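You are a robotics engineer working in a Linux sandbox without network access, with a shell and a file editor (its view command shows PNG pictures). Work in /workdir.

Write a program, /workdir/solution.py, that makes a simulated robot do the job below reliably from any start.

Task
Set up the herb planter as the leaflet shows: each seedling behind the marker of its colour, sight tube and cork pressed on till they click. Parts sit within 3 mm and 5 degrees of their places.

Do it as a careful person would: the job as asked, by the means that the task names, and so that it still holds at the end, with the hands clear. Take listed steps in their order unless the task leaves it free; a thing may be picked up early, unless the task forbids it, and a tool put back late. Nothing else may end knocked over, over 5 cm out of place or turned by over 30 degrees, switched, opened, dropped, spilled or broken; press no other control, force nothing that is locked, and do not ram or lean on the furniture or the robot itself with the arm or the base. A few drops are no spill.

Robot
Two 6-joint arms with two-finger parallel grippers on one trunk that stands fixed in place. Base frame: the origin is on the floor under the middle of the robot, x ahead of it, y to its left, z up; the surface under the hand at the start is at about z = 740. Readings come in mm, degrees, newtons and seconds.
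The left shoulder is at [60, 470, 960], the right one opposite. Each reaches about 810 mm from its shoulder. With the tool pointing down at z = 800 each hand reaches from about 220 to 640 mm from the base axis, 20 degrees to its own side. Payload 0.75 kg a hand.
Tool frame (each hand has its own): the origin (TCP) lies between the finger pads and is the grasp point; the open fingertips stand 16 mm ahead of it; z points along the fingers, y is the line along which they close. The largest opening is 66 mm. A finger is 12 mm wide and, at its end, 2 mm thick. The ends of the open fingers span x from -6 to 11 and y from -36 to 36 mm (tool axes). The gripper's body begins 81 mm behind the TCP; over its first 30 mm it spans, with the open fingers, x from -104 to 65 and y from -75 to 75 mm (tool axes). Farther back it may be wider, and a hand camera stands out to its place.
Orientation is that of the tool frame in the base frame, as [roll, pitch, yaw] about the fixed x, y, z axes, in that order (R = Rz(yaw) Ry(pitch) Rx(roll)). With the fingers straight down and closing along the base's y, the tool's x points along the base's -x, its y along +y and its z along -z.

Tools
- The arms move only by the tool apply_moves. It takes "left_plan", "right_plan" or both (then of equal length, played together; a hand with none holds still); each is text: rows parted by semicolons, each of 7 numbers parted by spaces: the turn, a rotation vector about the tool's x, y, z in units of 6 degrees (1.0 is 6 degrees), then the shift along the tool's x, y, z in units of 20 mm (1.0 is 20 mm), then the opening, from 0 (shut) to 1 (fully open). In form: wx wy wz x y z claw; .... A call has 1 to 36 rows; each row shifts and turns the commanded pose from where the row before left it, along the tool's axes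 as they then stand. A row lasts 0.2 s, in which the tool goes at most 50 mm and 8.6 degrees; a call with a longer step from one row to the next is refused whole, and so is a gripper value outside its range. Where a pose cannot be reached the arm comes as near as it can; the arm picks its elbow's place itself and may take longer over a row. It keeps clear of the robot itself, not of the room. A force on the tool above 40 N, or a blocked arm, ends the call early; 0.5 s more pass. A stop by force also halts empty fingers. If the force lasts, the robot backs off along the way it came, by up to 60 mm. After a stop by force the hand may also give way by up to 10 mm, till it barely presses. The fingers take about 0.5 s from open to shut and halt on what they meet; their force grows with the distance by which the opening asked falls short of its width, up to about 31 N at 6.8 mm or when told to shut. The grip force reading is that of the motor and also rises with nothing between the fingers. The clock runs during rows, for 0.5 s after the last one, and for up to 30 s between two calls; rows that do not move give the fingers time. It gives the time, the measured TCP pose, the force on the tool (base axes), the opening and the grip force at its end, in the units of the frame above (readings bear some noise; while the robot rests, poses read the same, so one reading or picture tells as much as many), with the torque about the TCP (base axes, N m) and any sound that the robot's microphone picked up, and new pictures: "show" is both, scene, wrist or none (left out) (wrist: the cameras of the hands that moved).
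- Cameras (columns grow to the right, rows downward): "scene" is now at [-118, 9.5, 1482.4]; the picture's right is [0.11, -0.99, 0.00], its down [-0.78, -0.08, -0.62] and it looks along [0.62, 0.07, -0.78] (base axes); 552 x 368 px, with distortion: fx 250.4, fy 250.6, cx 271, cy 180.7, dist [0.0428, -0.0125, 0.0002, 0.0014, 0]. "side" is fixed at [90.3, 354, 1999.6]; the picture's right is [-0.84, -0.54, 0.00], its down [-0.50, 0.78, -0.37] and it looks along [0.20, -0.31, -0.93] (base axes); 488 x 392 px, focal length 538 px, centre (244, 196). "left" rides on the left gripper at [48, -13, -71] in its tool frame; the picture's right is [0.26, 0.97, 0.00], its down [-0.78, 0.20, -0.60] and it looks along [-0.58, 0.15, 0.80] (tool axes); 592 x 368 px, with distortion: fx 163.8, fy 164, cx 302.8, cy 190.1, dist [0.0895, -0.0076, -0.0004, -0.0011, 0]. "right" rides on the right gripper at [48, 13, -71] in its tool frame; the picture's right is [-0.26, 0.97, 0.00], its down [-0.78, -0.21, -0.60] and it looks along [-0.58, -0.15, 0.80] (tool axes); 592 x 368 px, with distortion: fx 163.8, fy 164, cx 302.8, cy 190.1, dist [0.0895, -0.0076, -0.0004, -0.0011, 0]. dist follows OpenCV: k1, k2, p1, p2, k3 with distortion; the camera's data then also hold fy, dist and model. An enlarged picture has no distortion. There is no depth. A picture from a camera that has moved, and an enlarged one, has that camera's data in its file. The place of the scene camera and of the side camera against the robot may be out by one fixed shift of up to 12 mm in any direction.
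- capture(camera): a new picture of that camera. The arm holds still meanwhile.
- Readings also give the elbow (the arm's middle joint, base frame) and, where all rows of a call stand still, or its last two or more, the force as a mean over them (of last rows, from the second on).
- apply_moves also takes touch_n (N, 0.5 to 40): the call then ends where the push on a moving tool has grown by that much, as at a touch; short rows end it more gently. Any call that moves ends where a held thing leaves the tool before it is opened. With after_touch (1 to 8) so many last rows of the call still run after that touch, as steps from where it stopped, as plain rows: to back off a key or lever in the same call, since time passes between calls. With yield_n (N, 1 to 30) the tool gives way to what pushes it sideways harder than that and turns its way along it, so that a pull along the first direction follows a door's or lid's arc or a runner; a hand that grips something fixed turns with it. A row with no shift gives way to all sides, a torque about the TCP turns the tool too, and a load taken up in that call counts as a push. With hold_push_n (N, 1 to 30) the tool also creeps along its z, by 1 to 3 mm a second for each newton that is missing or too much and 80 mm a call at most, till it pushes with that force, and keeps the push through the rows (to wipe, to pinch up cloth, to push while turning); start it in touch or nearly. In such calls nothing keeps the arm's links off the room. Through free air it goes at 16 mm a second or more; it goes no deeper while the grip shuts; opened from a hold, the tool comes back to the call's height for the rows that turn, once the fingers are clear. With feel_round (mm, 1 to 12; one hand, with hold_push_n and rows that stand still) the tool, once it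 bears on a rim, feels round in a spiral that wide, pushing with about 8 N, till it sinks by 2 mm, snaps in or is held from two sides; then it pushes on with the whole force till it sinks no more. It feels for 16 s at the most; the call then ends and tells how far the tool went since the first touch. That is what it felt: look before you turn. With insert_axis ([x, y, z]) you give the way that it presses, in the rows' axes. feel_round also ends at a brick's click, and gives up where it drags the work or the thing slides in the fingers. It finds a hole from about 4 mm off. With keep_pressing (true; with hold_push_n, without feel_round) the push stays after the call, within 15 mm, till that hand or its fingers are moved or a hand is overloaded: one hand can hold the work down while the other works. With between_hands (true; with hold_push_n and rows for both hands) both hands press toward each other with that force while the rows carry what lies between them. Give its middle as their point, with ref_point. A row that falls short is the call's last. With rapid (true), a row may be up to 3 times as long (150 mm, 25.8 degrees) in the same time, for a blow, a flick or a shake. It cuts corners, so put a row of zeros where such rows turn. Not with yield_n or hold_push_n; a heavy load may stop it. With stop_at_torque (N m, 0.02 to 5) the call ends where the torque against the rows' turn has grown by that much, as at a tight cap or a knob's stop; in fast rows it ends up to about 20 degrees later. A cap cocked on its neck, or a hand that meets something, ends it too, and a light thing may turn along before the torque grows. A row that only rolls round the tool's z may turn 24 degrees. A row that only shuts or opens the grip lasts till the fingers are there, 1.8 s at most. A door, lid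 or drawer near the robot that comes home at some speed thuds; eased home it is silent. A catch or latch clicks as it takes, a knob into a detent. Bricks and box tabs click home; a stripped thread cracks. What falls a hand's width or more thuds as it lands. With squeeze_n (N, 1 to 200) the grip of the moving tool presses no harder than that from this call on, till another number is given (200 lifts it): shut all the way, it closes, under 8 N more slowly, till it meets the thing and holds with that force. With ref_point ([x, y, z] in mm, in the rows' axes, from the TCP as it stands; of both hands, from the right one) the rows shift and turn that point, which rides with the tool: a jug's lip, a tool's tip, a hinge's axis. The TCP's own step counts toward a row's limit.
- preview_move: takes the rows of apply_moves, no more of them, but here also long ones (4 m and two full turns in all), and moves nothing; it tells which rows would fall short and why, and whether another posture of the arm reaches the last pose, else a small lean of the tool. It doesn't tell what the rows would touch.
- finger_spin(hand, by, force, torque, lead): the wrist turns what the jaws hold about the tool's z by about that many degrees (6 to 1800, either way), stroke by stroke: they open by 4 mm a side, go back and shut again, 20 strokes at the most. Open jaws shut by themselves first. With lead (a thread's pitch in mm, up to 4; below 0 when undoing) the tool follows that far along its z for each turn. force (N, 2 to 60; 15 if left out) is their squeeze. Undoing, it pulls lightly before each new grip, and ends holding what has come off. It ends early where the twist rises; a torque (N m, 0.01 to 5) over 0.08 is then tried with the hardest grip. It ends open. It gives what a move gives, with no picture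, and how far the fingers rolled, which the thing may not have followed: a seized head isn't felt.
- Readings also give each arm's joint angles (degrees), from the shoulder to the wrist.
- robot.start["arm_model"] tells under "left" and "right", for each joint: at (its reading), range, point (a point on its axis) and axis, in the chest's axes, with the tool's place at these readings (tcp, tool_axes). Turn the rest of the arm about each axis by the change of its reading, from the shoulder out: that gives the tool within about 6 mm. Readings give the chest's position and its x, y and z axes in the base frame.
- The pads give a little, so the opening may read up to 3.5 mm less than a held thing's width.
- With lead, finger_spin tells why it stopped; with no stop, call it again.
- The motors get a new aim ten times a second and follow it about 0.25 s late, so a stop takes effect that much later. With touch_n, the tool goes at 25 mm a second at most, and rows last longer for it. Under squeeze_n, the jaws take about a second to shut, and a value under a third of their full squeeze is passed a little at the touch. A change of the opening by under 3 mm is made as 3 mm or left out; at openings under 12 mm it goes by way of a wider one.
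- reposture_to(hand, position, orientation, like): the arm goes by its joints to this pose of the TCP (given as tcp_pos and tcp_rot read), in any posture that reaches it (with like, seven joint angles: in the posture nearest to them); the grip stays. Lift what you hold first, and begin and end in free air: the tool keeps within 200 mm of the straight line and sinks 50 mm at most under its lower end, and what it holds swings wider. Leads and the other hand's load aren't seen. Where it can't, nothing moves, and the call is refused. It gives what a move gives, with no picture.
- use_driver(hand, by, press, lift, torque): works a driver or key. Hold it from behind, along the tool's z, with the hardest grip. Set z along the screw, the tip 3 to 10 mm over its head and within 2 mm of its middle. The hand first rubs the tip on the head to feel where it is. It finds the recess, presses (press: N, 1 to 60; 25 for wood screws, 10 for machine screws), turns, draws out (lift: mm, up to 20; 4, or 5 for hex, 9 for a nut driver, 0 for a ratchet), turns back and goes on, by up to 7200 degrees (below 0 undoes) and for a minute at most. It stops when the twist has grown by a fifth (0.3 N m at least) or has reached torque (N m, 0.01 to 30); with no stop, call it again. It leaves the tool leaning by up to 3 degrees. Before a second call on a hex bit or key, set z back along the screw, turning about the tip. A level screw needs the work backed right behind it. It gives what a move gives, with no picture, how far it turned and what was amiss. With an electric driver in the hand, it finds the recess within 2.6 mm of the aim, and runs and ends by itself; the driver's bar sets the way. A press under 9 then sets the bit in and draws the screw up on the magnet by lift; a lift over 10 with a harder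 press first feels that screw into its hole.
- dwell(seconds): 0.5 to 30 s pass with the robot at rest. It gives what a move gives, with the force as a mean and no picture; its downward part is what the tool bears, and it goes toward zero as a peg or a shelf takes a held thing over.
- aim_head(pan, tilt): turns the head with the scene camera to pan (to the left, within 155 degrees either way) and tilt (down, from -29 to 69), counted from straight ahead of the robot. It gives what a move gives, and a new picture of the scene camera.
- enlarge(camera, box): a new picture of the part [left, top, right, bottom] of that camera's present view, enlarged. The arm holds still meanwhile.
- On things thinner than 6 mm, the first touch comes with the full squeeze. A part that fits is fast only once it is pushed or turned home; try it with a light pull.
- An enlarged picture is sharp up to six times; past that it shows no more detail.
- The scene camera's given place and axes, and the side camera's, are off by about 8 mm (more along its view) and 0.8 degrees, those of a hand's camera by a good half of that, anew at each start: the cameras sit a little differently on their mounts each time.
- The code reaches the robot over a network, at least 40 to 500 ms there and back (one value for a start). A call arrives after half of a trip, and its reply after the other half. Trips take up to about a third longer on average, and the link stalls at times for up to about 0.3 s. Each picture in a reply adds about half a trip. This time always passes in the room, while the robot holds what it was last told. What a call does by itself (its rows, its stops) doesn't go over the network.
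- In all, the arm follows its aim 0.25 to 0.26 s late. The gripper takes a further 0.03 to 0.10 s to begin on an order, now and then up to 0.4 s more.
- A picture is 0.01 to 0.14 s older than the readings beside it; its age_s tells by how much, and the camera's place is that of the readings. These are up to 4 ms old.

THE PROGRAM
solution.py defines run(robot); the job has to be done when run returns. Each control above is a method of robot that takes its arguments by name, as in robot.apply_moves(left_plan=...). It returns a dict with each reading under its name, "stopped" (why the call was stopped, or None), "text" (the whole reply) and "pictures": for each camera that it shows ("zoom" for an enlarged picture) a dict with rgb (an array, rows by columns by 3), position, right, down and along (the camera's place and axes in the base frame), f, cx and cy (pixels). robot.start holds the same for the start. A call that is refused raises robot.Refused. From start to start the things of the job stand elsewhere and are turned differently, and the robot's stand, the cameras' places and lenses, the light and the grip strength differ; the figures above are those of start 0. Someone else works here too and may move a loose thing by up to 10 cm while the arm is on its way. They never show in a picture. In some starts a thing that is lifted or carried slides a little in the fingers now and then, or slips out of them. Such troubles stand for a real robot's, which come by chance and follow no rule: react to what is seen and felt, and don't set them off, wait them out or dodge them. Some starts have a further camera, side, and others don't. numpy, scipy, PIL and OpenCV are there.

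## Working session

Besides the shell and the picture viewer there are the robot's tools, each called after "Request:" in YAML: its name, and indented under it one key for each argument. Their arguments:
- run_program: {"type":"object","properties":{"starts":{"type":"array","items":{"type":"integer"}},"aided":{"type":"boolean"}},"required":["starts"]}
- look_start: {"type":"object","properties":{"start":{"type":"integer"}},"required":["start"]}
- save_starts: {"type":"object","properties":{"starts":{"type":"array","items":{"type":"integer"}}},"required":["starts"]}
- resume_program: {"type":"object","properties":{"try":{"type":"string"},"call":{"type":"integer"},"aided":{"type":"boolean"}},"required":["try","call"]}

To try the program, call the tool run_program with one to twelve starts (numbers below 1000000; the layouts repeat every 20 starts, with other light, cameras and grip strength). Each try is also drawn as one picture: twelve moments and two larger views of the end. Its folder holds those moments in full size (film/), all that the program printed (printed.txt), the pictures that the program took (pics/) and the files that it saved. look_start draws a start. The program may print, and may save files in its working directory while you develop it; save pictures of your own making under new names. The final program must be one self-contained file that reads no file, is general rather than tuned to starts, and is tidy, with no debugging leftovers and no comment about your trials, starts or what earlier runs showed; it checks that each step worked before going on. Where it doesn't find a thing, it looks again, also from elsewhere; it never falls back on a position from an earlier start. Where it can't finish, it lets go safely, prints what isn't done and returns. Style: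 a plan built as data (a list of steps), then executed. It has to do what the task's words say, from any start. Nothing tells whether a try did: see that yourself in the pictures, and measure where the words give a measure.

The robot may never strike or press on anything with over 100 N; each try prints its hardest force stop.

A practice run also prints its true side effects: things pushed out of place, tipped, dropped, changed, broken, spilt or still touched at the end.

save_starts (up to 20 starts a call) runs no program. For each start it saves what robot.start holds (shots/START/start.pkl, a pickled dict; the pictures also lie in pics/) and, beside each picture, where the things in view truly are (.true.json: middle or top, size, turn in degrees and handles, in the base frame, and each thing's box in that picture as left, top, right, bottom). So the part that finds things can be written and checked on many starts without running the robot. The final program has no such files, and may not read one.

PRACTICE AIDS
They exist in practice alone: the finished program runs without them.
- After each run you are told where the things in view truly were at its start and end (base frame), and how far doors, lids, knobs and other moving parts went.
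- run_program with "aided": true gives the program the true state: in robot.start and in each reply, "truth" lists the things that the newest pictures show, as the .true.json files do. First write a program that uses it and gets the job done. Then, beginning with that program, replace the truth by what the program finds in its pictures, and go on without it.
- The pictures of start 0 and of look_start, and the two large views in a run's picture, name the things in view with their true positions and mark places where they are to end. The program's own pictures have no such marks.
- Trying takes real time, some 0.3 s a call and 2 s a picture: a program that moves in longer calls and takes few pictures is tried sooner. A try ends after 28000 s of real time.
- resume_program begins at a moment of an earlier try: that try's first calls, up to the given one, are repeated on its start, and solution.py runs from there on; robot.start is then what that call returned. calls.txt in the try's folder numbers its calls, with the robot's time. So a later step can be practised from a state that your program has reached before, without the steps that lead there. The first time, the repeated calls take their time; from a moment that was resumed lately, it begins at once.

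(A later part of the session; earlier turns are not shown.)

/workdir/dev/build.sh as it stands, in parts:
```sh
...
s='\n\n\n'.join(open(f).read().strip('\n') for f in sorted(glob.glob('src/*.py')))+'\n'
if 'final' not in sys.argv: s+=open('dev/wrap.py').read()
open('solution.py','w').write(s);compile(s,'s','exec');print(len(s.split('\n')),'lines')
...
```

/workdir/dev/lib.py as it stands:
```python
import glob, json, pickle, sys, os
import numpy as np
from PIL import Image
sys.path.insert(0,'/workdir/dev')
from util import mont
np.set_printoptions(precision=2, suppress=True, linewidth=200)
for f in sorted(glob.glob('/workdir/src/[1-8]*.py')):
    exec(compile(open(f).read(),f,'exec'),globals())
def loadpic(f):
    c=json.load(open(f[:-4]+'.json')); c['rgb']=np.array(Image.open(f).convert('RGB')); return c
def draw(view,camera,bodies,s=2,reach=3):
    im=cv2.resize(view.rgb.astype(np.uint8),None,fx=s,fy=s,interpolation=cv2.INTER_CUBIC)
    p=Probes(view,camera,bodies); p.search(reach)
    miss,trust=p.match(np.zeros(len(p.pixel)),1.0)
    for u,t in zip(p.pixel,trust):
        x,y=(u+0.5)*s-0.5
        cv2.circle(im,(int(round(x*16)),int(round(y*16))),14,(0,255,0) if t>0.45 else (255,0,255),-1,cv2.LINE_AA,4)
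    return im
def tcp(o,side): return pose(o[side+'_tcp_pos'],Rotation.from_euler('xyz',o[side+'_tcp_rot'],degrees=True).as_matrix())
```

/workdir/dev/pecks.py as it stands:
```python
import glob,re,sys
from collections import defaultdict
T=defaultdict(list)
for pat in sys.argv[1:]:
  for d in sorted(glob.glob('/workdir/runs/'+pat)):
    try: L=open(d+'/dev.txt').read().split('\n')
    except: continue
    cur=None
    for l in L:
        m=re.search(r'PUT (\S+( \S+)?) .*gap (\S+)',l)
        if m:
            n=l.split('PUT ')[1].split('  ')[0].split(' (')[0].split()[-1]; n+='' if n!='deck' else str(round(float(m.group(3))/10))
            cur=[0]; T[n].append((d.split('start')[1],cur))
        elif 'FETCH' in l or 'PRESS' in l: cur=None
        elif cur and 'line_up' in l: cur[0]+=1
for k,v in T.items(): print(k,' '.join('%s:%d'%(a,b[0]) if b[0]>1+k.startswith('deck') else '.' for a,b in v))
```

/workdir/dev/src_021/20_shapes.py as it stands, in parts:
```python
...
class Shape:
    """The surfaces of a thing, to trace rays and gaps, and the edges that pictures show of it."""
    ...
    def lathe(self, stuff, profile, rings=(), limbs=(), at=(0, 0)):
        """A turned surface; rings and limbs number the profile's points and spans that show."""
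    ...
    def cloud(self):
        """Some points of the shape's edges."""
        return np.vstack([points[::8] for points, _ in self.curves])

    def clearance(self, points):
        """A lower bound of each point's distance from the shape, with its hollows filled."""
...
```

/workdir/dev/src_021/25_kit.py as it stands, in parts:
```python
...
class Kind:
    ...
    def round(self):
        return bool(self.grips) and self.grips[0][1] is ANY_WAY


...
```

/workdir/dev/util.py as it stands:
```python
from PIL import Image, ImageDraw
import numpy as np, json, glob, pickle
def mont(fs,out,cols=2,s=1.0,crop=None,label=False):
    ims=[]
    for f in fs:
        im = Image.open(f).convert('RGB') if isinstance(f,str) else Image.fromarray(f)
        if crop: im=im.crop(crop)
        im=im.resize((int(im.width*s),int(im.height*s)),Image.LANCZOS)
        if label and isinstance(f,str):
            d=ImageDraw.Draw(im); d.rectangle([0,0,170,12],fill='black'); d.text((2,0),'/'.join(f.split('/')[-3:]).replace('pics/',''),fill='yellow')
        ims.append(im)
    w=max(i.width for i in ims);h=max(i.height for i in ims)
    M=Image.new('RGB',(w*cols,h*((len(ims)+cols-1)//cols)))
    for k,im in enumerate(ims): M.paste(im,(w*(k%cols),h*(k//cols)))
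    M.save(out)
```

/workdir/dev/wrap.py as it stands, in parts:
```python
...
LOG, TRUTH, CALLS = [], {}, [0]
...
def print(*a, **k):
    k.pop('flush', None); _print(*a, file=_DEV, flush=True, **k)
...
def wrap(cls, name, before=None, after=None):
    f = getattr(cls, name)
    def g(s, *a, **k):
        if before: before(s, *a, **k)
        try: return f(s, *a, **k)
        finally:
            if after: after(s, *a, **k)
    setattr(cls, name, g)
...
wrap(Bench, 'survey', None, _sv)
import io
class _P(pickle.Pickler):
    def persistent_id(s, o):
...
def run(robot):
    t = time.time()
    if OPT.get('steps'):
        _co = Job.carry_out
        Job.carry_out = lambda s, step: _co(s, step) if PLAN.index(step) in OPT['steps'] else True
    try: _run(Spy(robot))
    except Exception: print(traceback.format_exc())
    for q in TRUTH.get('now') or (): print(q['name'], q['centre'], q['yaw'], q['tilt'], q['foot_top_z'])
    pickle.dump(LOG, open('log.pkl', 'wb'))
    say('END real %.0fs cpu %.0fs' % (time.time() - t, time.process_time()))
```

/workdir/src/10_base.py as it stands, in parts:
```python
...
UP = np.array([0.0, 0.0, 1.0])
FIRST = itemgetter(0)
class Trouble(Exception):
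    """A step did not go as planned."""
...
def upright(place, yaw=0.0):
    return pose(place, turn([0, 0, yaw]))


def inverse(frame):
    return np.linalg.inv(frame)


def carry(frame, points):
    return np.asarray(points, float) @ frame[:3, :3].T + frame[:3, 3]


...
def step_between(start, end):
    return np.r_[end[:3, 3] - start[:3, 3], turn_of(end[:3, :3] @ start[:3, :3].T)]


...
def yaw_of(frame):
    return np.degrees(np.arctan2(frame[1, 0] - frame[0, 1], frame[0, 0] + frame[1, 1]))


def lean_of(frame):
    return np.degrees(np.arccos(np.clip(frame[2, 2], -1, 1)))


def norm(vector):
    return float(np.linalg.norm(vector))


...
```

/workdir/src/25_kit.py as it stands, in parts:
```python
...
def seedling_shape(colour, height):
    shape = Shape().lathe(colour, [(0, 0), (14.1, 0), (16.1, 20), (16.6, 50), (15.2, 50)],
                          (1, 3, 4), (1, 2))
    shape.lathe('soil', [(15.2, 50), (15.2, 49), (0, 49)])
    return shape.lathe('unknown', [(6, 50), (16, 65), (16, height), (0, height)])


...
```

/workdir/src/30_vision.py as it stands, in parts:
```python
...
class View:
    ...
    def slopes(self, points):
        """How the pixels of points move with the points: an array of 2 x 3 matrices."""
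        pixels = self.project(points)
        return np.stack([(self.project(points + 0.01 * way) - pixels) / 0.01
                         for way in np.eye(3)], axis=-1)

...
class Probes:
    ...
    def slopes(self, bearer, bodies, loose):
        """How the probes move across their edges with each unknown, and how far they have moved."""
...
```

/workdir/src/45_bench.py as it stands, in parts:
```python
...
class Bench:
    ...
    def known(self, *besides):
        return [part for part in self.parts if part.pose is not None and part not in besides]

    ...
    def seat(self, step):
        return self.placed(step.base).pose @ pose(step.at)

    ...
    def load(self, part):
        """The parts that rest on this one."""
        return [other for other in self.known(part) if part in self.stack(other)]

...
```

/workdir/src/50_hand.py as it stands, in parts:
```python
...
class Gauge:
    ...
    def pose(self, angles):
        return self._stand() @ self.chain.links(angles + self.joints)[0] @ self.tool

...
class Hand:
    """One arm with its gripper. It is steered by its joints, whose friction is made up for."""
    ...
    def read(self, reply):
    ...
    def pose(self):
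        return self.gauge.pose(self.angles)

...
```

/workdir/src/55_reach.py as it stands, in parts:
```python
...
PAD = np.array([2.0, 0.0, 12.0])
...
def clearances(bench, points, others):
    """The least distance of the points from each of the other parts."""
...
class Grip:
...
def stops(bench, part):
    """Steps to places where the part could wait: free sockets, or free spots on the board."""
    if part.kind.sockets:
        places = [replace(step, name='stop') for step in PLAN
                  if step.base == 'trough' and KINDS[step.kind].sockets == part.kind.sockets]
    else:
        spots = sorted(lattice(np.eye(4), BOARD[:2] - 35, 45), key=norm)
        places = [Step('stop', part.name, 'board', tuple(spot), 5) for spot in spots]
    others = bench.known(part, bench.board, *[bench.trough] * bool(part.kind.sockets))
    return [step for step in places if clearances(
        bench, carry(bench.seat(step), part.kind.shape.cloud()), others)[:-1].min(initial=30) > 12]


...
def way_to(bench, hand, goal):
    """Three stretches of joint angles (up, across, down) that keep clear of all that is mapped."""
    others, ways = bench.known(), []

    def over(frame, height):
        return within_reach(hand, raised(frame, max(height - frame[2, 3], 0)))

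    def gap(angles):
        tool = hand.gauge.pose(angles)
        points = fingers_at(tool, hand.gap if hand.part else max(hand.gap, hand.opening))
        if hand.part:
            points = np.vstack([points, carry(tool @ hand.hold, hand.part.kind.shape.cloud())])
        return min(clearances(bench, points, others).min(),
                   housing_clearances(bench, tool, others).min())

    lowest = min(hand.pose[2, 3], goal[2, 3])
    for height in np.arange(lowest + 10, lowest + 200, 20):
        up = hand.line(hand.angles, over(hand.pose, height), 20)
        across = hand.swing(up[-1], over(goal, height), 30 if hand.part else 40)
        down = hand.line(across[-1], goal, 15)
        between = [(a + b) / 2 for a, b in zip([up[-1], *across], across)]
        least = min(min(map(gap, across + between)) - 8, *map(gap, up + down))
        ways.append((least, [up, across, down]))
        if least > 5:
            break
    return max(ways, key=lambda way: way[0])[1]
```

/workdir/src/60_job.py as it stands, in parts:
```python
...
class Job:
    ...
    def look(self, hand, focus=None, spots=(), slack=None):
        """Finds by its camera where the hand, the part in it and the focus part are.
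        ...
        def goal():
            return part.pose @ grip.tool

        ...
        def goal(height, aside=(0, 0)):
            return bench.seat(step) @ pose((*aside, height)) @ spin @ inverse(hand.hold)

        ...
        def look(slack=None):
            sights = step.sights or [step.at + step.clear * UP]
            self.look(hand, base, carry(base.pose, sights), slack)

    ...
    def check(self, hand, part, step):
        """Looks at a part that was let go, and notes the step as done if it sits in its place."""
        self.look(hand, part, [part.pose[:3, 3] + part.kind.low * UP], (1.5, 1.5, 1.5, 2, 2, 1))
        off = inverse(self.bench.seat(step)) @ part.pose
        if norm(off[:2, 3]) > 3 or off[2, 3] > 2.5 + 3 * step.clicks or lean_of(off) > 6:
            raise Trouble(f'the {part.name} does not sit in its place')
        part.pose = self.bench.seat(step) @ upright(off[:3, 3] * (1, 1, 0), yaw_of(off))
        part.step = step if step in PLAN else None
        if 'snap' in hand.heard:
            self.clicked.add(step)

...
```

View /workdir/dev/o.png

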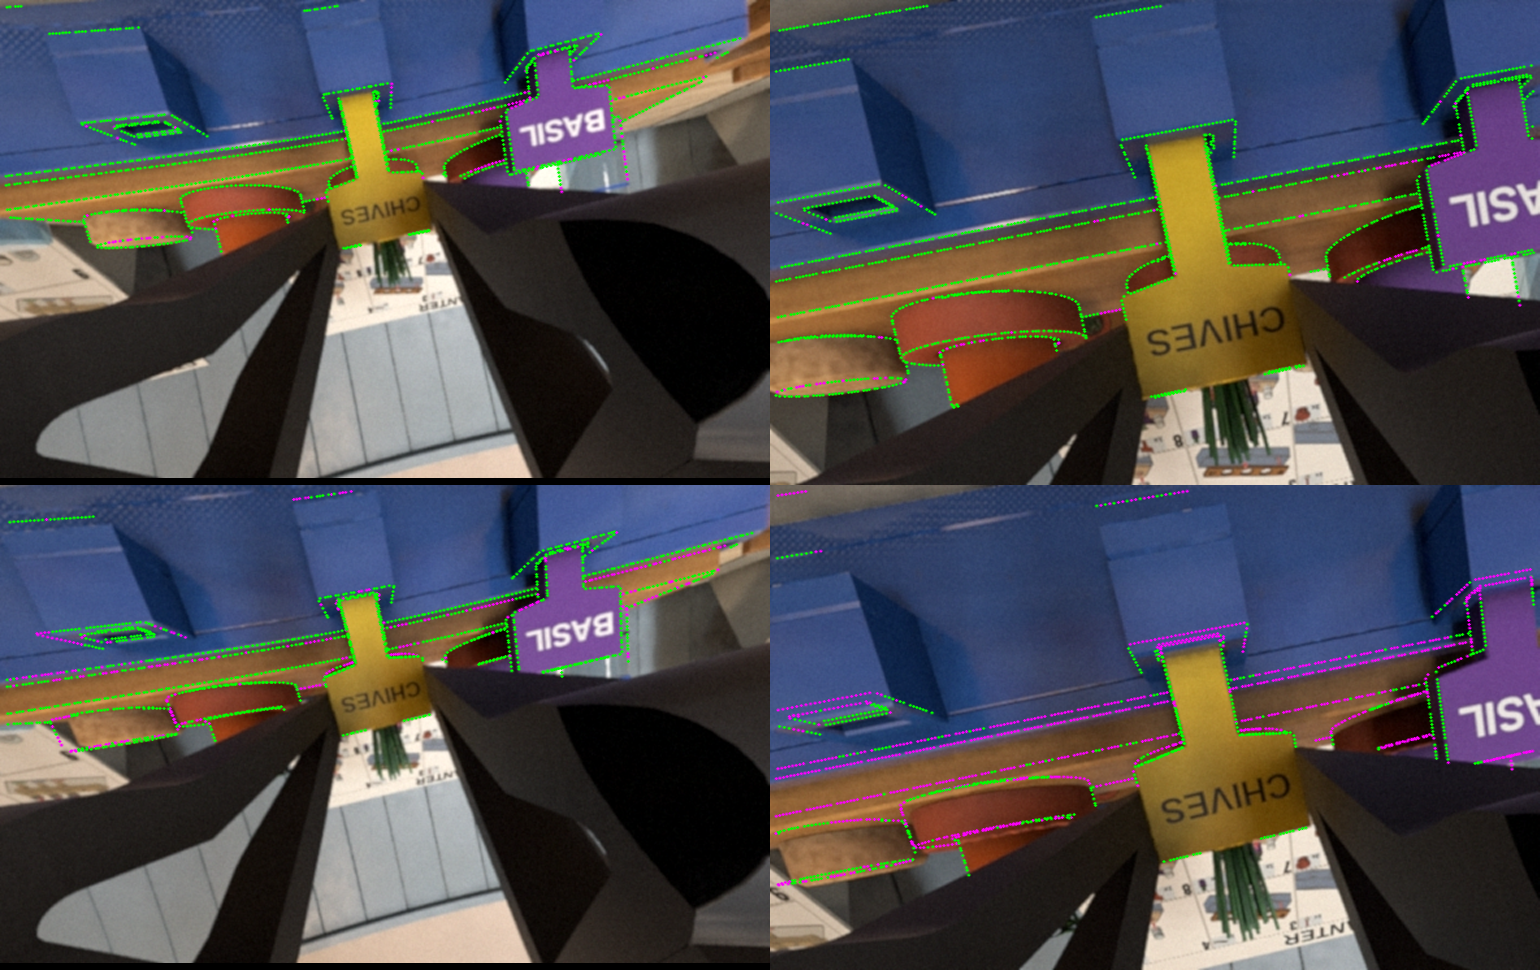

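```bash
cd /workdir; cp -r src dev/src_023; python3 - <<'E'
import re
def sub(f,a,b):
    s=open(f).read(); assert s.count(a)==1,(f,a,s.count(a)); open(f,'w').write(s.replace(a,b))
sub('src/25_kit.py',"""    shape = Shape().lathe(colour, [(0, 0), (14.1, 0), (16.1, 20), (16.6, 50), (15.2, 50)],
                          (1, 3, 4), (1, 2))
    shape.lathe('soil', [(15.2, 50), (15.2, 49), (0, 49)])
""","""    shape = Shape().lathe(colour, [(0, 0), (14.2, 0.3), (16.1, 20), (16.7, 49), (15.2, 50)],
                          (1, 4), (1, 2))
    shape.lathe('soil', [(15.2, 50), (0, 50)])
""")
sub('src/55_reach.py',"""    others = bench.known(part, bench.board, *[bench.trough] * bool(part.kind.sockets))
    return [step for step in places if clearances(
        bench, carry(bench.seat(step), part.kind.shape.cloud()), others)[:-1].min(initial=30) > 12]
""","""    others = bench.known(part, *[bench.trough] * bool(part.kind.sockets))
    edges = np.vstack([carry(other.pose, other.kind.shape.cloud()) for other in others])

    def room(frame):
        gaps = clearances(bench, carry(frame, shape.cloud()), set(others) - {bench.board})[:-1]
        return min([*gaps, shape.clearance(carry(inverse(frame), edges)).min()])

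    return [step for step in places if room(bench.seat(step)) > 12]
""")
sub('src/55_reach.py',"""    if part.kind.sockets:
        places""","""    shape = part.kind.shape
    if part.kind.sockets:
        places""")
sub('src/55_reach.py',"""        least = min(min(map(gap, across + between)) - 8, *map(gap, up + down))
        ways.append((least, [up, across, down]))
        if least > 5:
            break
    return max(ways, key=lambda way: way[0])[1]""","""        least = min(min(map(gap, across + between)) - 8, min(map(gap, up + down)) + ends)
        ways.append((least, [up, across, down]))
        if least > 5:
            break
    return max(ways, key=FIRST)[1]""")
sub('src/55_reach.py',"""    lowest = min(hand.pose[2, 3], goal[2, 3])
""","""    lowest = min(hand.pose[2, 3], goal[2, 3])
    ends = max(6 - gap(hand.angles), 0)
""")
sub('src/60_job.py',"""        self.look(hand, part, [part.pose[:3, 3] + part.kind.low * UP], (1.5, 1.5, 1.5, 2, 2, 1))
        off = inverse(self.bench.seat(step)) @ part.pose
        if norm(off[:2, 3]) > 3 or off[2, 3] > 2.5 + 3 * step.clicks or lean_of(off) > 6:
            raise Trouble(f'the {part.name} does not sit in its place')
        part.pose = self.bench.seat(step) @ upright(off[:3, 3] * (1, 1, 0), yaw_of(off))
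""","""        seat = self.bench.seat(step)

        def settled():
            off = inverse(seat) @ part.pose
            return seat @ upright(off[:3, 3] * (1, 1, 0), yaw_of(off))

        part.pose = settled()
        self.look(hand, part, [part.pose[:3, 3] + part.kind.low * UP], (2, 2, 1.5, 0.7, 0.7, 1))
        off, part.pose = step_between(seat, part.pose), settled()
        if off[2] > 2.5 + 3 * step.clicks or step.gates and norm(off[:2]) > 4:
            raise Trouble(f'the {part.name} does not sit in its place')
""")
sub('dev/wrap.py',"import io\n","""import io, sys
JOINT = []
_cmd = Hand.command
def _c(s, aims, rest=1, **k):
    f, names = sys._getframe(1), []
    while f and len(names) < 5:
        if f.f_code.co_name not in ('g', '<lambda>'): names.append(f.f_code.co_name)
        f = f.f_back
    e = dict(call=CALLS[0] + 1, side=s.side, by=names, part=s.part and s.part.name, aim0=s.aim, q0=s.angles, aims=list(aims), strain=s.strain, sag=s.sag, hold=s.hold, F0=s.force)
    try: _cmd(s, aims, rest, **k)
    finally:
        e.update(aim=s.aim, q=s.angles, F=s.force, pose=s.pose, J=s.slopes(s.angles, s.hold[:3, 3] if s.part else PAD)); JOINT.append(e)
Hand.command = _c
""")
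sub('dev/wrap.py',"    pickle.dump(LOG, open('log.pkl', 'wb'))\n","    pickle.dump(LOG, open('log.pkl', 'wb')); pickle.dump(JOINT, open('joint.pkl', 'wb'))\n")
E
echo '{"steps":[0,1,10,11,12]}' > dev/opt.json; dev/build.sh
```

```text
1898 lines
```

Request:
run_program:
  starts: [6,11,8,3]
  aided: true

```text
start 6: the program ran to its end; ended at 853 s after 553 calls; force stops 0; side effects: none; picture: runs/024_start6/film.png
truly, at the start (base frame, mm): level float middle [490.0, 245.0, 785.0], turned -90.0 degrees; bamboo deck middle [494.0, 45.0, 763.0], turned -90.0 degrees; slotted plant pot middle [405.0, 240.0, 771.0], turned -90.0 degrees; basil seedling middle [405.0, -73.0, 790.0], turned -90.0 degrees; basil marker middle [630.0, -160.0, 779.0], turned -90.0 degrees; slotted plant pot middle [405.0, 157.0, 771.0], turned -90.0 degrees; chives seedling middle [405.0, -143.0, 797.0], turned -90.0 degrees; chives marker middle [490.0, -160.0, 779.0], turned -90.0 degrees; slotted plant pot middle [405.0, 74.0, 771.0], turned -90.0 degrees; parsley seedling middle [405.0, -3.0, 787.0], turned -90.0 degrees; parsley marker middle [560.0, -160.0, 779.0], turned -90.0 degrees; clear sight tube middle [635.0, 245.0, 774.0], turned -90.0 degrees; cork stopper middle [565.0, 247.0, 765.0], turned -90.0 degrees; knurled gland nut middle [433.0, -275.0, 747.0], turned -90.0 degrees; potting board middle [530.0, 45.0, 754.0], turned -90.0 degrees; knurled gland nut middle [502.0, -275.0, 747.0], turned -90.0 degrees
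truly, at the end (base frame, mm): level float middle [610.0, 167.0, 792.0], turned -97.0 degrees; bamboo deck middle [609.0, 43.0, 807.0], turned -91.0 degrees; slotted plant pot middle [405.0, 240.0, 771.0], turned -90.0 degrees; basil seedling middle [405.0, -73.0, 790.0], turned -90.0 degrees; basil marker middle [565.0, 113.0, 807.0], turned -91.0 degrees; slotted plant pot middle [405.0, 157.0, 771.0], turned -90.0 degrees; chives seedling middle [405.0, -143.0, 797.0], turned -90.0 degrees; chives marker middle [490.0, -160.0, 779.0], turned -90.0 degrees; slotted plant pot middle [405.0, 74.0, 771.0], turned -90.0 degrees; parsley seedling middle [405.0, -3.0, 787.0], turned -90.0 degrees; parsley marker middle [560.0, -160.0, 779.0], turned -90.0 degrees; clear sight tube middle [635.0, 245.0, 774.0], turned -90.0 degrees; cork stopper middle [565.0, 247.0, 765.0], turned -90.0 degrees; green index cap middle [412.0, -452.0, 747.0], turned -90.0 degrees; red index cap middle [412.0, -512.0, 747.0], turned -90.0 degrees; knurled gland nut middle [433.0, -275.0, 747.0], turned -90.0 degrees

start 11: the program ran to its end; ended at 583 s after 372 calls; force stops 0; side effects: none; picture: runs/024_start11/film.png
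truly, at the start (base frame, mm): level float middle [440.0, 195.0, 785.0], turned -90.0 degrees; bamboo deck middle [444.0, -5.0, 763.0], turned -90.0 degrees; slotted plant pot middle [355.0, 190.0, 771.0], turned -90.0 degrees; basil seedling middle [355.0, -123.0, 790.0], turned -90.0 degrees; basil marker middle [580.0, -210.0, 779.0], turned -90.0 degrees; slotted plant pot middle [355.0, 107.0, 771.0], turned -90.0 degrees; chives seedling middle [355.0, -193.0, 797.0], turned -90.0 degrees; chives marker middle [440.0, -210.0, 779.0], turned -90.0 degrees; slotted plant pot middle [355.0, 24.0, 771.0], turned -90.0 degrees; parsley seedling middle [355.0, -53.0, 787.0], turned -90.0 degrees; parsley marker middle [510.0, -210.0, 779.0], turned -90.0 degrees; clear sight tube middle [585.0, 195.0, 774.0], turned -90.0 degrees; cork stopper middle [515.0, 197.0, 765.0], turned -90.0 degrees; potting board middle [480.0, -5.0, 754.0], turned -90.0 degrees; knurled gland nut middle [383.0, -325.0, 747.0], turned -90.0 degrees; knurled gland nut middle [452.0, -325.0, 747.0], turned -90.0 degrees
truly, at the end (base frame, mm): level float middle [560.0, 119.0, 792.0], turned -90.0 degrees; bamboo deck middle [559.0, -5.0, 807.0], turned -90.0 degrees; slotted plant pot middle [355.0, 190.0, 771.0], turned -90.0 degrees; basil seedling middle [355.0, -123.0, 790.0], turned -90.0 degrees; basil marker middle [515.0, 65.0, 807.0], turned -92.0 degrees; slotted plant pot middle [355.0, 107.0, 771.0], turned -90.0 degrees; chives seedling middle [355.0, -193.0, 797.0], turned -90.0 degrees; chives marker middle [515.0, -4.0, 807.0], turned -89.0 degrees; slotted plant pot middle [355.0, 24.0, 771.0], turned -90.0 degrees; parsley seedling middle [355.0, -53.0, 787.0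], turned -90.0 degrees; parsley marker middle [514.0, -75.0, 807.0], turned -90.0 degrees; clear sight tube middle [585.0, 195.0, 774.0], turned -90.0 degrees; cork stopper middle [515.0, 197.0, 765.0], turned -90.0 degrees; green index cap middle [362.0, -502.0, 747.0], turned -90.0 degrees; knurled gland nut middle [383.0, -325.0, 747.0], turned -90.0 degrees; red index cap middle [362.0, -562.0, 747.0], turned -90.0 degrees

start 8: the program ran to its end; ended at 503 s after 371 calls; force stops 0; side effects: none; picture: runs/024_start8/film.png
truly, at the start (base frame, mm): level float middle [440.0, 145.0, 785.0], turned -90.0 degrees; bamboo deck middle [444.0, -55.0, 763.0], turned -90.0 degrees; slotted plant pot middle [355.0, 140.0, 771.0], turned -90.0 degrees; basil seedling middle [355.0, -173.0, 790.0], turned -90.0 degrees; basil marker middle [580.0, -260.0, 779.0], turned -90.0 degrees; slotted plant pot middle [355.0, 57.0, 771.0], turned -90.0 degrees; chives seedling middle [355.0, -243.0, 797.0], turned -90.0 degrees; chives marker middle [440.0, -260.0, 779.0], turned -90.0 degrees; slotted plant pot middle [355.0, -26.0, 771.0], turned -90.0 degrees; parsley seedling middle [355.0, -103.0, 787.0], turned -90.0 degrees; parsley marker middle [510.0, -260.0, 779.0], turned -90.0 degrees; clear sight tube middle [585.0, 145.0, 774.0], turned -90.0 degrees; cork stopper middle [515.0, 147.0, 765.0], turned -90.0 degrees; knurled gland nut middle [383.0, -375.0, 747.0], turned -90.0 degrees; potting board middle [480.0, -55.0, 754.0], turned -90.0 degrees; knurled gland nut middle [452.0, -375.0, 747.0], turned -90.0 degrees
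truly, at the end (base frame, mm): level float middle [561.0, 68.0, 792.0], turned -110.0 degrees; bamboo deck middle [559.0, -54.0, 807.0], turned -90.0 degrees; slotted plant pot middle [355.0, 140.0, 771.0], turned -90.0 degrees; basil seedling middle [355.0, -173.0, 790.0], turned -90.0 degrees; basil marker middle [515.0, 16.0, 807.0], turned -90.0 degrees; slotted plant pot middle [355.0, 57.0, 771.0], turned -90.0 degrees; chives seedling middle [355.0, -243.0, 797.0], turned -90.0 degrees; chives marker middle [516.0, -55.0, 807.0], turned -90.0 degrees; slotted plant pot middle [355.0, -26.0, 771.0], turned -90.0 degrees; parsley seedling middle [355.0, -103.0, 787.0], turned -90.0 degrees; parsley marker middle [516.0, -124.0, 807.0], turned -90.0 degrees; clear sight tube middle [585.0, 145.0, 774.0], turned -90.0 degrees; cork stopper middle [515.0, 147.0, 765.0], turned -90.0 degrees; knurled gland nut middle [383.0, -375.0, 747.0], turned -90.0 degrees; green index cap middle [362.0, -552.0, 747.0], turned -90.0 degrees; knurled gland nut middle [452.0, -375.0, 747.0], turned -90.0 degrees

start 3: the program ran to its end; ended at 355 s after 243 calls; force stops 0; side effects: none; picture: runs/024_start3/film.png
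truly, at the start (base frame, mm): level float middle [390.0, 145.0, 785.0], turned -90.0 degrees; bamboo deck middle [394.0, -55.0, 763.0], turned -90.0 degrees; slotted plant pot middle [305.0, 140.0, 771.0], turned -90.0 degrees; basil seedling middle [305.0, -173.0, 790.0], turned -90.0 degrees; basil marker middle [530.0, -260.0, 779.0], turned -90.0 degrees; slotted plant pot middle [305.0, 57.0, 771.0], turned -90.0 degrees; chives seedling middle [305.0, -243.0, 797.0], turned -90.0 degrees; chives marker middle [390.0, -260.0, 779.0], turned -90.0 degrees; slotted plant pot middle [305.0, -26.0, 771.0], turned -90.0 degrees; parsley seedling middle [305.0, -103.0, 787.0], turned -90.0 degrees; parsley marker middle [460.0, -260.0, 779.0], turned -90.0 degrees; clear sight tube middle [535.0, 145.0, 774.0], turned -90.0 degrees; cork stopper middle [465.0, 147.0, 765.0], turned -90.0 degrees; potting board middle [430.0, -55.0, 754.0], turned -90.0 degrees; knurled gland nut middle [333.0, -375.0, 747.0], turned -90.0 degrees; knurled gland nut middle [402.0, -375.0, 747.0], turned -90.0 degrees
truly, at the end (base frame, mm): level float middle [511.0, 69.0, 792.0], turned -79.0 degrees; bamboo deck middle [511.0, -54.0, 807.0], turned -90.0 degrees; slotted plant pot middle [305.0, 140.0, 771.0], turned -90.0 degrees; basil seedling middle [305.0, -173.0, 790.0], turned -90.0 degrees; basil marker middle [466.0, 16.0, 807.0], turned -90.0 degrees; slotted plant pot middle [305.0, 57.0, 771.0], turned -90.0 degrees; chives seedling middle [305.0, -243.0, 797.0], turned -90.0 degrees; chives marker middle [466.0, -54.0, 807.0], turned -90.0 degrees; slotted plant pot middle [305.0, -26.0, 771.0], turned -90.0 degrees; parsley seedling middle [305.0, -103.0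, 787.0], turned -90.0 degrees; parsley marker middle [466.0, -125.0, 807.0], turned -89.0 degrees; clear sight tube middle [535.0, 145.0, 774.0], turned -90.0 degrees; cork stopper middle [465.0, 147.0, 765.0], turned -90.0 degrees; knurled gland nut middle [333.0, -375.0, 747.0], turned -90.0 degrees; knurled gland nut middle [402.0, -375.0, 747.0], turned -90.0 degrees; green index cap middle [312.0, -552.0, 747.0], turned -90.0 degrees
```

```bash
cd /workdir/dev; ./tr '024*'; python3 pecks.py '024*'; cat > t34.py <<'E'
from lib import *
np.set_printoptions(precision=2, suppress=True, linewidth=220)
for run in sorted(glob.glob('/workdir/runs/'+sys.argv[1])):
    J=pickle.load(open(run+'/joint.pkl','rb')); print(run)
    for i,e in enumerate(J):
        if 'dip' in e['by'] and 'dip' not in J[i-1]['by'] and e['part']:
            dq=e['q']-e['q0']; lat=e['J'][:2]*dq; lat[:,1]=0
            print(e['call'],e['part'][-6:],'prev',J[i-1]['by'][0][:4],'lag0',(e['aim0']-e['q0']-e['sag'])/Hand.PLAY,'dq',dq,'lat',lat.sum(1).round(1))
E
python3 t34.py '024*' | sed -E 's/ +/ /g' | cut -c1-170 | head -70
```

```text
== 024_start11
#7 survey missing [] 
Not done: ['sight tube', 'cork', 'basil pot', 'chives pot', 'parsley pot', 'parsley seedling', 'basil seedling', 'chives seedling']
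#372 END real 711s cpu 166s
== 024_start3
#7 survey missing [] 
Not done: ['sight tube', 'cork', 'basil pot', 'chives pot', 'parsley pot', 'parsley seedling', 'basil seedling', 'chives seedling']
#243 END real 492s cpu 123s
== 024_start6
#7 survey missing [] 
deck: the deck does not go into its place
#304 survey missing ['deck'] 
 TILTED bamboo deck [296.0, 289.0, 1009.0] -89.0 20
chives marker: no hand can bring the chives marker to its place
Not done: ['sight tube', 'cork', 'basil pot', 'chives pot', 'parsley pot', 'parsley seedling', 'basil seedling', 'chives seedling', 'chives marker', 'parsley marker']
#553 END real 1016s cpu 230s
== 024_start8
#7 survey missing [] 
Not done: ['sight tube', 'cork', 'basil pot', 'chives pot', 'parsley pot', 'parsley seedling', 'basil seedling', 'chives seedling']
#371 END real 686s cpu 145s
float 11:2 3:3 . .
stop . . . . . . . . . . 6:2 .
deck5 11:3 6:12 . 8:4
marker . . 11:2 . . . . 8:2 8:6 .
deck3 3:3
/workdir/runs/024_start11
44 float prev foll lag0 [-1.3 -1.05 0.74 0.99 -0.08 0.33] dq [ 0.01 0.51 0.31 0.01 -0.52 0.01] lat [ 0.5 -0.5]
52 float prev foll lag0 [-0.68 -1.11 -0.61 -0. -0.09 -0.37] dq [ 0.08 0.44 0.31 -0.11 -0.45 0.12] lat [ 0. -0.5]
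134 deck prev trim lag0 [-0.07 0.28 2.32 0.17 -7.7 0.15] dq [-0.02 1.08 0.56 0. -0.46 -0.22] lat [-1.4 0.6]
143 deck prev trim lag0 [-0.1 -1.02 0.68 -2.57 2.11 0.92] dq [ 0.05 0.27 -0.26 -0.56 0.07 0.24] lat [1.8 0.2]
158 deck prev trim lag0 [-1.04 0.71 1.14 2.22 -1.79 2.05] dq [-0.13 0.49 0.88 0.46 -0.63 1.08] lat [0.4 1.1]
199 marker prev trim lag0 [-0.63 0.75 -0.63 7.07 0.64 -2.49] dq [-0.09 0.51 0.54 0.12 -0.59 -0.13] lat [-0.3 -0.4]
239 marker prev trim lag0 [ 0.41 -1. -0.27 -4.21 -3.73 4.24] dq [ 0.03 0.57 0.03 -0.26 0. 0.23] lat [0.3 0.2]
278 marker prev trim lag0 [ 0.85 -0.79 -0.53 0.47 -2.6 1.33] dq [-0.03 1.2 0.09 -0.05 -0.02 0.16] lat [ 0. -0.6]
308 marker prev foll lag0 [-1.3 0.84 1.3 -1.23 -1.3 1.15] dq [-0.04 1.1 -0.11 -0.03 -0.18 0.06] lat [1. 0.8]
345 marker prev trim lag0 [-0.3 -0.66 -0.79 1.66 1.49 -1.93] dq [-0.11 0.88 -0.4 0. -0.07 0.03] lat [2.5 0.9]
353 marker prev foll lag0 [-1.07 -1.3 1.09 1.3 1.3 -0.49] dq [0.03 0.29 0.02 0.04 0.09 0.18] lat [-0.6 0. ]
/workdir/runs/024_start3
46 float prev trim lag0 [-0.31 -0.27 -1.95 -1.65 10.06 0.59] dq [ 0.03 0.88 -0.39 -0.18 0.1 0.14] lat [ 1.7 -1. ]
54 float prev foll lag0 [ 0.94 -1.09 1.08 -1.02 -0.47 1.3 ] dq [-0. 0.1 0.44 0.06 -0.73 -0.09] lat [ 0.3 -0.4]
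63 float prev trim lag0 [-0.36 -0.56 -0.66 -1.07 -2.34 0.44] dq [ 0.05 0.83 -0.24 -0.25 0. 0.12] lat [ 1.3 -0.7]
102 deck prev trim lag0 [-0.46 -0.8 -1.03 -1.14 3.18 1.3 ] dq [ 0.1 0.64 -0.53 -0.1 0.25 0.14] lat [0.8 1.5]
114 deck prev trim lag0 [-0.37 -1.05 0.13 -3.89 4.25 -0.02] dq [ 0.08 -0.05 0.68 -0.16 -0.64 0.05] lat [-1.1 -0.4]
128 deck prev trim lag0 [-1. 0.95 0.11 -2.4 -0.31 1.12] dq [ 0.02 1.25 0.13 -0.02 -0.1 -0.54] lat [-0.7 -0.1]
162 marker prev trim lag0 [-0.32 0.78 0.78 0.47 5.28 -1.33] dq [ 0.01 0.73 -0.34 0.02 0.15 -0.07] lat [0.5 0.9]
192 marker prev trim lag0 [ 0.45 -1.09 0.81 3.02 -0.46 -2.99] dq [ 0.04 0.22 0.31 0.12 -0.5 -0.46] lat [-0.4 1. ]
229 marker prev trim lag0 [ 1.04 0.63 -0.39 -5.41 3.72 3.58] dq [ 0.01 1.17 0.09 -0.26 -0.34 0.1 ] lat [1.3 0. ]
/workdir/runs/024_start6
41 float prev trim lag0 [-0.6 0.66 1.22 -3.55 4.21 -0.15] dq [ 0.04 0.62 -0.11 0.08 0.01 0.06] lat [ 0.1 -0.9]
130 deck prev trim lag0 [-1.34 -1.11 0.06 5.64 3.62 -2.64] dq [-0.02 0.27 -0.28 0.47 0.34 -0.16] lat [-0.7 -1. ]
143 deck prev trim lag0 [-1.12 1.14 -1.1 2.89 8.39 -3.37] dq [-0. 0.22 -0.18 -0.14 0.15 0.07] lat [0.7 0.3]
162 deck prev trim lag0 [-0.21 -0.62 -0.2 4.92 -0.22 -1.88] dq [ 0.01 0.44 0.8 0.4 -0.34 -0.08] lat [-3.2 0.1]
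180 deck prev trim lag0 [-0.54 -0.31 -0.33 0.57 -0.5 -1.4 ] dq [-0.03 0.22 0.8 -0. -0.59 -0.03] lat [-1.7 1. ]
196 deck prev trim lag0 [ 0.62 -0.39 -0.67 2.38 5.29 -3.28] dq [-0.03 0.47 0.84 -0.09 -0.27 -0.02] lat [-2.5 2.1]
206 deck prev foll lag0 [-1.3 -0.95 0.58 1.3 -0.5 -0.82] dq [-0.06 -0.01 0.17 0.03 -0.42 0.06] lat [ 0.8 -0.1]
227 deck prev trim lag0 [-0.04 1.24 -0.69 -3.81 -5.01 1.81] dq [-0.01 0.63 -0.13 -0.04 -0.26 0.1 ] lat [ 1.5 -0.8]
237 deck prev foll lag0 [ 1.29 -1.08 -0.64 -1.3 0.42 0.3 ] dq [-0.06 0.2 0.24 0. -0.22 -0.25] lat [-0.5 0.7]
252 deck prev trim lag0 [-0.84 1.12 1.85 3.86 -8.89 0.18] dq [-0.03 0.01 1.11 0.21 -0.95 0.16] lat [-1.9 0.4]
264 deck prev trim lag0 [ 0.64 0.03 0. -1.69 -0.6 -1.68] dq [-0.03 0.42 0.2 -0.01 -0.17 -0.19] lat [-0.5 0.4]
277 deck prev trim lag0 [-0.42 -0.5 -0.92 3.21 3.31 1.7 ] dq [ 0.02 0.35 0. -0.2 -0.13 0.47] lat [ 1.3 -0. ]
294 deck prev trim lag0 [-0.95 0.96 -0.43 -3.79 -2.16 -0.09] dq [-0.01 -0.18 0.54 -0.21 -0.63 0.08] lat [-0.1 0.6]
413 deck prev trim lag0 [-0.17 -1.03 0.17 1.72 0.97 -3.23] dq [ 0.01 0.83 0.26 0.02 0.04 -0.1 ] lat [-1.4 0.6]
423 deck prev trim lag0 [-0.99 0.89 0.72 -4.55 2.83 0.58] dq [ 0.01 0.56 -0.17 -0.02 0.09 0.18] lat [ 0.7 -0.3]
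466 marker prev trim lag0 [ 0.22 -0.16 0.11 2.02 -4.2 -0.46] dq [-0.03 0.75 0.72 0.07 -0.59 -0.01] lat [-1. -0.4]
476 marker prev trim lag0 [-0.77 -0.51 -1.57 2.17 7.52 -2.48] dq [-0. 0.56 -0.66 0.15 0.51 -0.1 ] lat [0.6 0.6]
522 marker prev trim lag0 [-0.79 0.95 -0.53 2.51 2.05 -2.57] dq [-0.04 0.42 -0. 0.44 0.03 -0.86] lat [-0.4 0.7]
/workdir/runs/024_start8
40 float prev foll lag0 [ 0.98 0.83 1.3 0.97 -1.3 -1.3 ] dq [ 0.05 0.6 0.43 -0.14 -0.65 0.06] lat [ 0.4 -0.1]
102 deck prev trim lag0 [-0.8 -1.24 -0.55 -1.59 3.12 -0.5 ] dq [-0. 0.26 1.09 -0.02 -0.38 0.38] lat [-2.1 2.3]
118 deck prev trim lag0 [-0.69 -1.25 -1.89 -1.07 2.74 -0.02] dq [-0.04 0.58 -0.5 0.01 0.05 -0.02] lat [ 1.9 -1.1]
131 deck prev trim lag0 [-0.9 0.8 0.55 -3.89 -8.77 1.4 ] dq [ 0.08 0.84 -0.01 -0.33 -0.39 -0.01] lat [ 0.6 -1.1]
151 deck prev trim lag0 [ 1.04 1.08 -2.83 0.09 3.71 -0.09] dq [ 0.1 0.18 0.78 -0.31 -0.59 0.71] lat [0.2 0.5]
189 marker prev trim lag0 [ 0.71 -0.97 -0.94 -2.18 -0.09 0.13] dq [ 0.04 0.74 -0.1 -0.05 0.08 -0.34] lat [0. 0.2]
204 marker prev trim lag0 [-0.88 0.3 -0.04 3.24 1.03 -3.33] dq [ 0.01 1.01 -1.22 0.17 0.6 -0.16] lat [1.7 2.6]
244 marker prev trim lag0 [ 0.6 0.09 2.41 -3.93 -9.71 2.99] dq [ 0.14 0.22 0.8 -0.36 -0.68 0.02] lat [-0.7 -0.5]
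258 marker prev trim lag0 [-0.5 -0.39 -1.43 2.25 7.05 -2.35] dq [-0.01 0.71 -0.63 -0.18 0.27 -0.02] lat [2. 0.8]
266 marker prev foll lag0 [-1.3 -0.96 -1.19 1.3 1.3 -1.3 ] dq [-0.02 -0.04 0.99 0. -0.55 -0.03] lat [-1.8 -2. ]
280 marker prev trim lag0 [ 0.57 -0.55 -0.38 -1.1 0.57 1.97] dq [ 0.04 0.6 0.87 0.01 -0.5 0.03] lat [-1.9 -1.2]
294 marker prev trim lag0 [ 0.16 -0.43 -0.06 0.15 2.35 -0.74] dq [ 0.02 0.99 0.58 -0.16 0.04 0.09] lat [-1.8 -2.6]
313 marker prev trim lag0 [ 0.66 -0.52 1.05 -1.19 -5. -0.28] dq [-0.01 0.82 0.16 -0.05 -0.22 0.01] lat [ 0.3 -0.1]
356 marker prev trim lag0 [-0.14 0.45 0.11 0.38 1.44 -1.78] dq [ 0.15 0.41 0. -0.5 -0.01 0.16] lat [ 0.5 -0.2]
```

```bash
cd /workdir/dev; cat > t35.py <<'E'
from lib import *
np.set_printoptions(precision=2, suppress=True, linewidth=220, floatmode='fixed', sign=' ')
J=pickle.load(open('/workdir/runs/'+sys.argv[1]+'/joint.pkl','rb')); a,b=map(int,sys.argv[2:4])
first=True
for e in J:
    if a<=e['call']<=b:
        if first: print('q',e['q0']); first=False
        print(e['call'],e['by'][0][:4],'da',e['aim']-e['aim0'],'dq',e['q']-e['q0'],'lag',e['aim']-e['q'],e['F'].round())
E
python3 t35.py 024_start6 152 200 | sed -E 's/\.00 /    /g; s/\.00\]/]/' | cut -c1-175
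```

```text
q [ 32.45  54.19  49.80 -12.86  58.27  33.10]
153 foll da [ 0.06 -0.45 -0.78  0.31  0.44 -0.60] dq [ 0.11 -0.21 -0.25 -0.07  0.41  0.15] lag [ 0.17 -2.42  0.44 -0.06 -0.64  0.24] [ 2    -2    -4]
154 trim da [-0.01 -0.01  0.02  0.08  0.11 -0.28] dq [ 0.02 -0.09  0.04 -0.06 -0.03  0.04] lag [ 0.15 -2.34  0.42  0.09 -0.50 -0.08] [ 2    -1    -4]
155 trim da [-0    -0.01  0.01  0.07  0.12 -0.27] dq [-0.02 -0.08 -0.16  0.53  0.29 -0.91] lag [ 0.17 -2.27  0.59 -0.38 -0.67  0.56] [ 2    -2    -3]
156 trim da [ 0.01  0.01 -0.02 -0.52 -0.01  0.83] dq [ 0.01 -0.09  0.07 -0.13 -0.01  0.27] lag [ 0.16 -2.16  0.50 -0.77 -0.67  1.12] [ 1    -0    -4]
157 trim da [-0    -0.01  0.02 -0.28 -0.24  0.33] dq [ 0.02 -0.06 -0.13 -0.87 -0.50  1.11] lag [ 0.13 -2.12  0.65 -0.18 -0.41  0.33] [ 8    -6    -3]
158 trim da [-0    -0.01  0.02  0.69  0.72 -1.05] dq [-0.02 -0.01 -0.12  0.74  1.02 -1.01] lag [ 0.15 -2.12  0.79 -0.23 -0.70  0.29] [ 4    -2    -4]
159 trim da [ 0    -0.01  0.03 -0.30 -0.52  0.46] dq [ 0.02 -0.16  0.28 -0.08 -0.55  0.09] lag [ 0.13 -1.96  0.54 -0.45 -0.66  0.66] [ 2    -1    -4]
160 trim da [-0    -0.01  0.01 -0.16 -0.06  0.19] dq [ 0    -0.05 -0.01 -0.51 -0     0.35] lag [ 0.13 -1.92  0.57 -0.10 -0.72  0.50] [ 4    -1    -3]
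161 trim da [-0     0    -0.01  0.51 -0.03 -0.43] dq [ 0.11  0.06 -0.15  0.11  0.04 -0.07] lag [ 0.01 -1.97  0.70  0.30 -0.79  0.14] [ 2    -2    -3]
162 ease da [-0.18  2.45  0.48 -0.13  0.14  0.22] dq [ 0.01  0.44  0.80  0.40 -0.34 -0.08] lag [-0.18  0.04  0.38 -0.23 -0.31  0.43] [-3     2     1]
163 ease da [-0    -0.21 -0.02  0.01  0.01 -0.01] dq [-0.03  0.14 -0.33  0.06  0.64 -0.02] lag [-0.15 -0.32  0.70 -0.28 -0.95  0.44] [-6     4     0]
164 ease da [ 0     0.25  0.01 -0    -0.01  0] dq [-0.01  0.03 -0.04  0     0.01 -0.01] lag [-0.14 -0.10  0.76 -0.29 -0.97  0.45] [-6     3     2.00]
168 foll da [-0.15 -2.68  0.76 -0.02 -0.94  0.26] dq [-0.08 -0.51  0.45 -0.05 -1.10  0.06] lag [-0.21 -2.27  1.07 -0.26 -0.80  0.65] [ 8    -5    -3]
172 trim da [-0.01 -0     0.01 -0.17 -0.04 -0.49] dq [-0.07 -0.22  0.22  0    -0.13 -0.44] lag [-0.14 -2.05  0.85 -0.43 -0.71  0.60] [ 4    -2    -3]
173 trim da [-0     0.01 -0.03  0.21 -0.15  0.41] dq [-0.02  0.04 -0.17  0.12  0.19  0.08] lag [-0.12 -2.08  0.99 -0.35 -1.05  0.94] [ 4    -2    -3]
174 trim da [ 0     0    -0     0.03 -0.36 -0.01] dq [-0.03 -0.08  0.30 -0.01 -0.69  0.12] lag [-0.08 -2     0.69 -0.31 -0.71  0.81] [ 8    -4    -3]
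175 trim da [-0     0.01 -0.02  0.11  0.35 -0.40] dq [ 0.02 -0.09  0.15 -0.08 -0.13  0.07] lag [-0.10 -1.89  0.52 -0.12 -0.23  0.35] [ 8    -5    -3]
176 trim da [ 0     0.01 -0.02  0.11  0.33 -0.12] dq [-0     0.01 -0.11  0.04  0.67 -0.05] lag [-0.10 -1.90  0.61 -0.05 -0.58  0.28] [ 5    -3    -2]
177 trim da [ 0     0    -0     0.09 -0.56 -0.10] dq [-0.01 -0.10  0.08  0.34 -0.06 -0.38] lag [-0.08 -1.79  0.52 -0.30 -1.08  0.56] [-1     0    -4]
178 trim da [-0     0    -0    -0.37 -0.44  0.54] dq [-0     0.02 -0.10 -0.40 -0.88  0.40] lag [-0.08 -1.81  0.62 -0.27 -0.64  0.71] [ 6    -3    -3]
179 trim da [ 0    -0     0.02  0.38  0.69 -0.42] dq [ 0.02 -0.04  0.03  0.24  0.84  0.07] lag [-0.10 -1.78  0.61 -0.13 -0.79  0.22] [ 1    -1    -2]
180 ease da [ 0.18  2.01  0.50 -0.13 -0.13  0.22] dq [-0.03  0.22  0.80 -0    -0.59 -0.03] lag [ 0.11  0.01  0.31 -0.26 -0.33  0.47] [-2     2     2]
181 ease da [ 0    -0.20 -0.01  0    -0     0] dq [ 0     0.12 -0.30  0.09  0.38 -0.18] lag [ 0.11 -0.30  0.60 -0.35 -0.70  0.65] [-6     5     0.00]
182 ease da [ 0.01  0.27 -0.01 -0     0.01  0] dq [ 0    -0.03  0.17 -0.01 -0.38 -0.06] lag [ 0.11 -0     0.43 -0.33 -0.32  0.71] [ 1    -0     3.00]
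186 foll da [ 0.14 -2.45 -0.48 -0.70 -0.20  0.67] dq [ 0.05 -0.13 -0.44 -0.34  0.31  0.51] lag [ 0.20 -2.33  0.39 -0.69 -0.83  0.87] [ 1    -1    -4]
190 trim da [ 0     0.01 -0.02 -0.24 -0.61 -0.51] dq [ 0.03 -0.29 -0.05 -0.26 -0.46 -0.44] lag [ 0.18 -2.02  0.42 -0.68 -0.98  0.80] [ 0     0    -4]
191 trim da [ 0    -0.01  0.02 -0.06  0.22  0.51] dq [-0.02  0.02 -0.11 -0.26 -0.11  0.57] lag [ 0.20 -2.05  0.56 -0.48 -0.66  0.74] [ 6    -4    -3]
192 trim da [ 0    -0     0     0.44  0.44 -0.68] dq [ 0.06 -0.14  0.14 -0.02  0.13 -0.03] lag [ 0.14 -1.92  0.42 -0.02 -0.35  0.08] [ 5    -2    -3]
193 trim da [ 0    -0.01  0.03  0.07  0.03 -0.22] dq [ 0.05 -0.01 -0.10  0.21  0.58 -0.84] lag [ 0.09 -1.92  0.55 -0.16 -0.90  0.70] [-0     1    -4]
194 trim da [ 0.01  0     0    -0.46 -0.55  0.97] dq [-0.02 -0.03  0.03 -0.21 -1.06  1.04] lag [ 0.12 -1.89  0.52 -0.41 -0.40  0.63] [ 8    -6    -2]
195 trim da [ 0     0.01 -0.02 -0.01  0.79 -0.67] dq [ 0.01 -0.05 -0    -0.09  0.70 -0.14] lag [ 0.11 -1.83  0.50 -0.33 -0.30  0.09] [ 6    -2    -2]
196 ease da [-0.19  2.35  0.51  0.13 -0.14  0.22] dq [-0.03  0.47  0.84 -0.09 -0.27 -0.02] lag [-0.05  0.04  0.16 -0.11 -0.17  0.33] [-5     4     0]
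197 ease da [-0    -0.31  0.04 -0    -0.02  0] dq [ 0.01  0.17 -0.55  0.08  0.84 -0.03] lag [-0.06 -0.44  0.75 -0.19 -1.03  0.37] [-7     4    -1.00]
198 ease da [-0     0.39 -0.02  0     0.01 -0] dq [ 0.02  0.05  0.06 -0.02 -0.47  0.06] lag [-0.08 -0.11  0.67 -0.17 -0.55  0.30] [ 0    -1     3.00]
```

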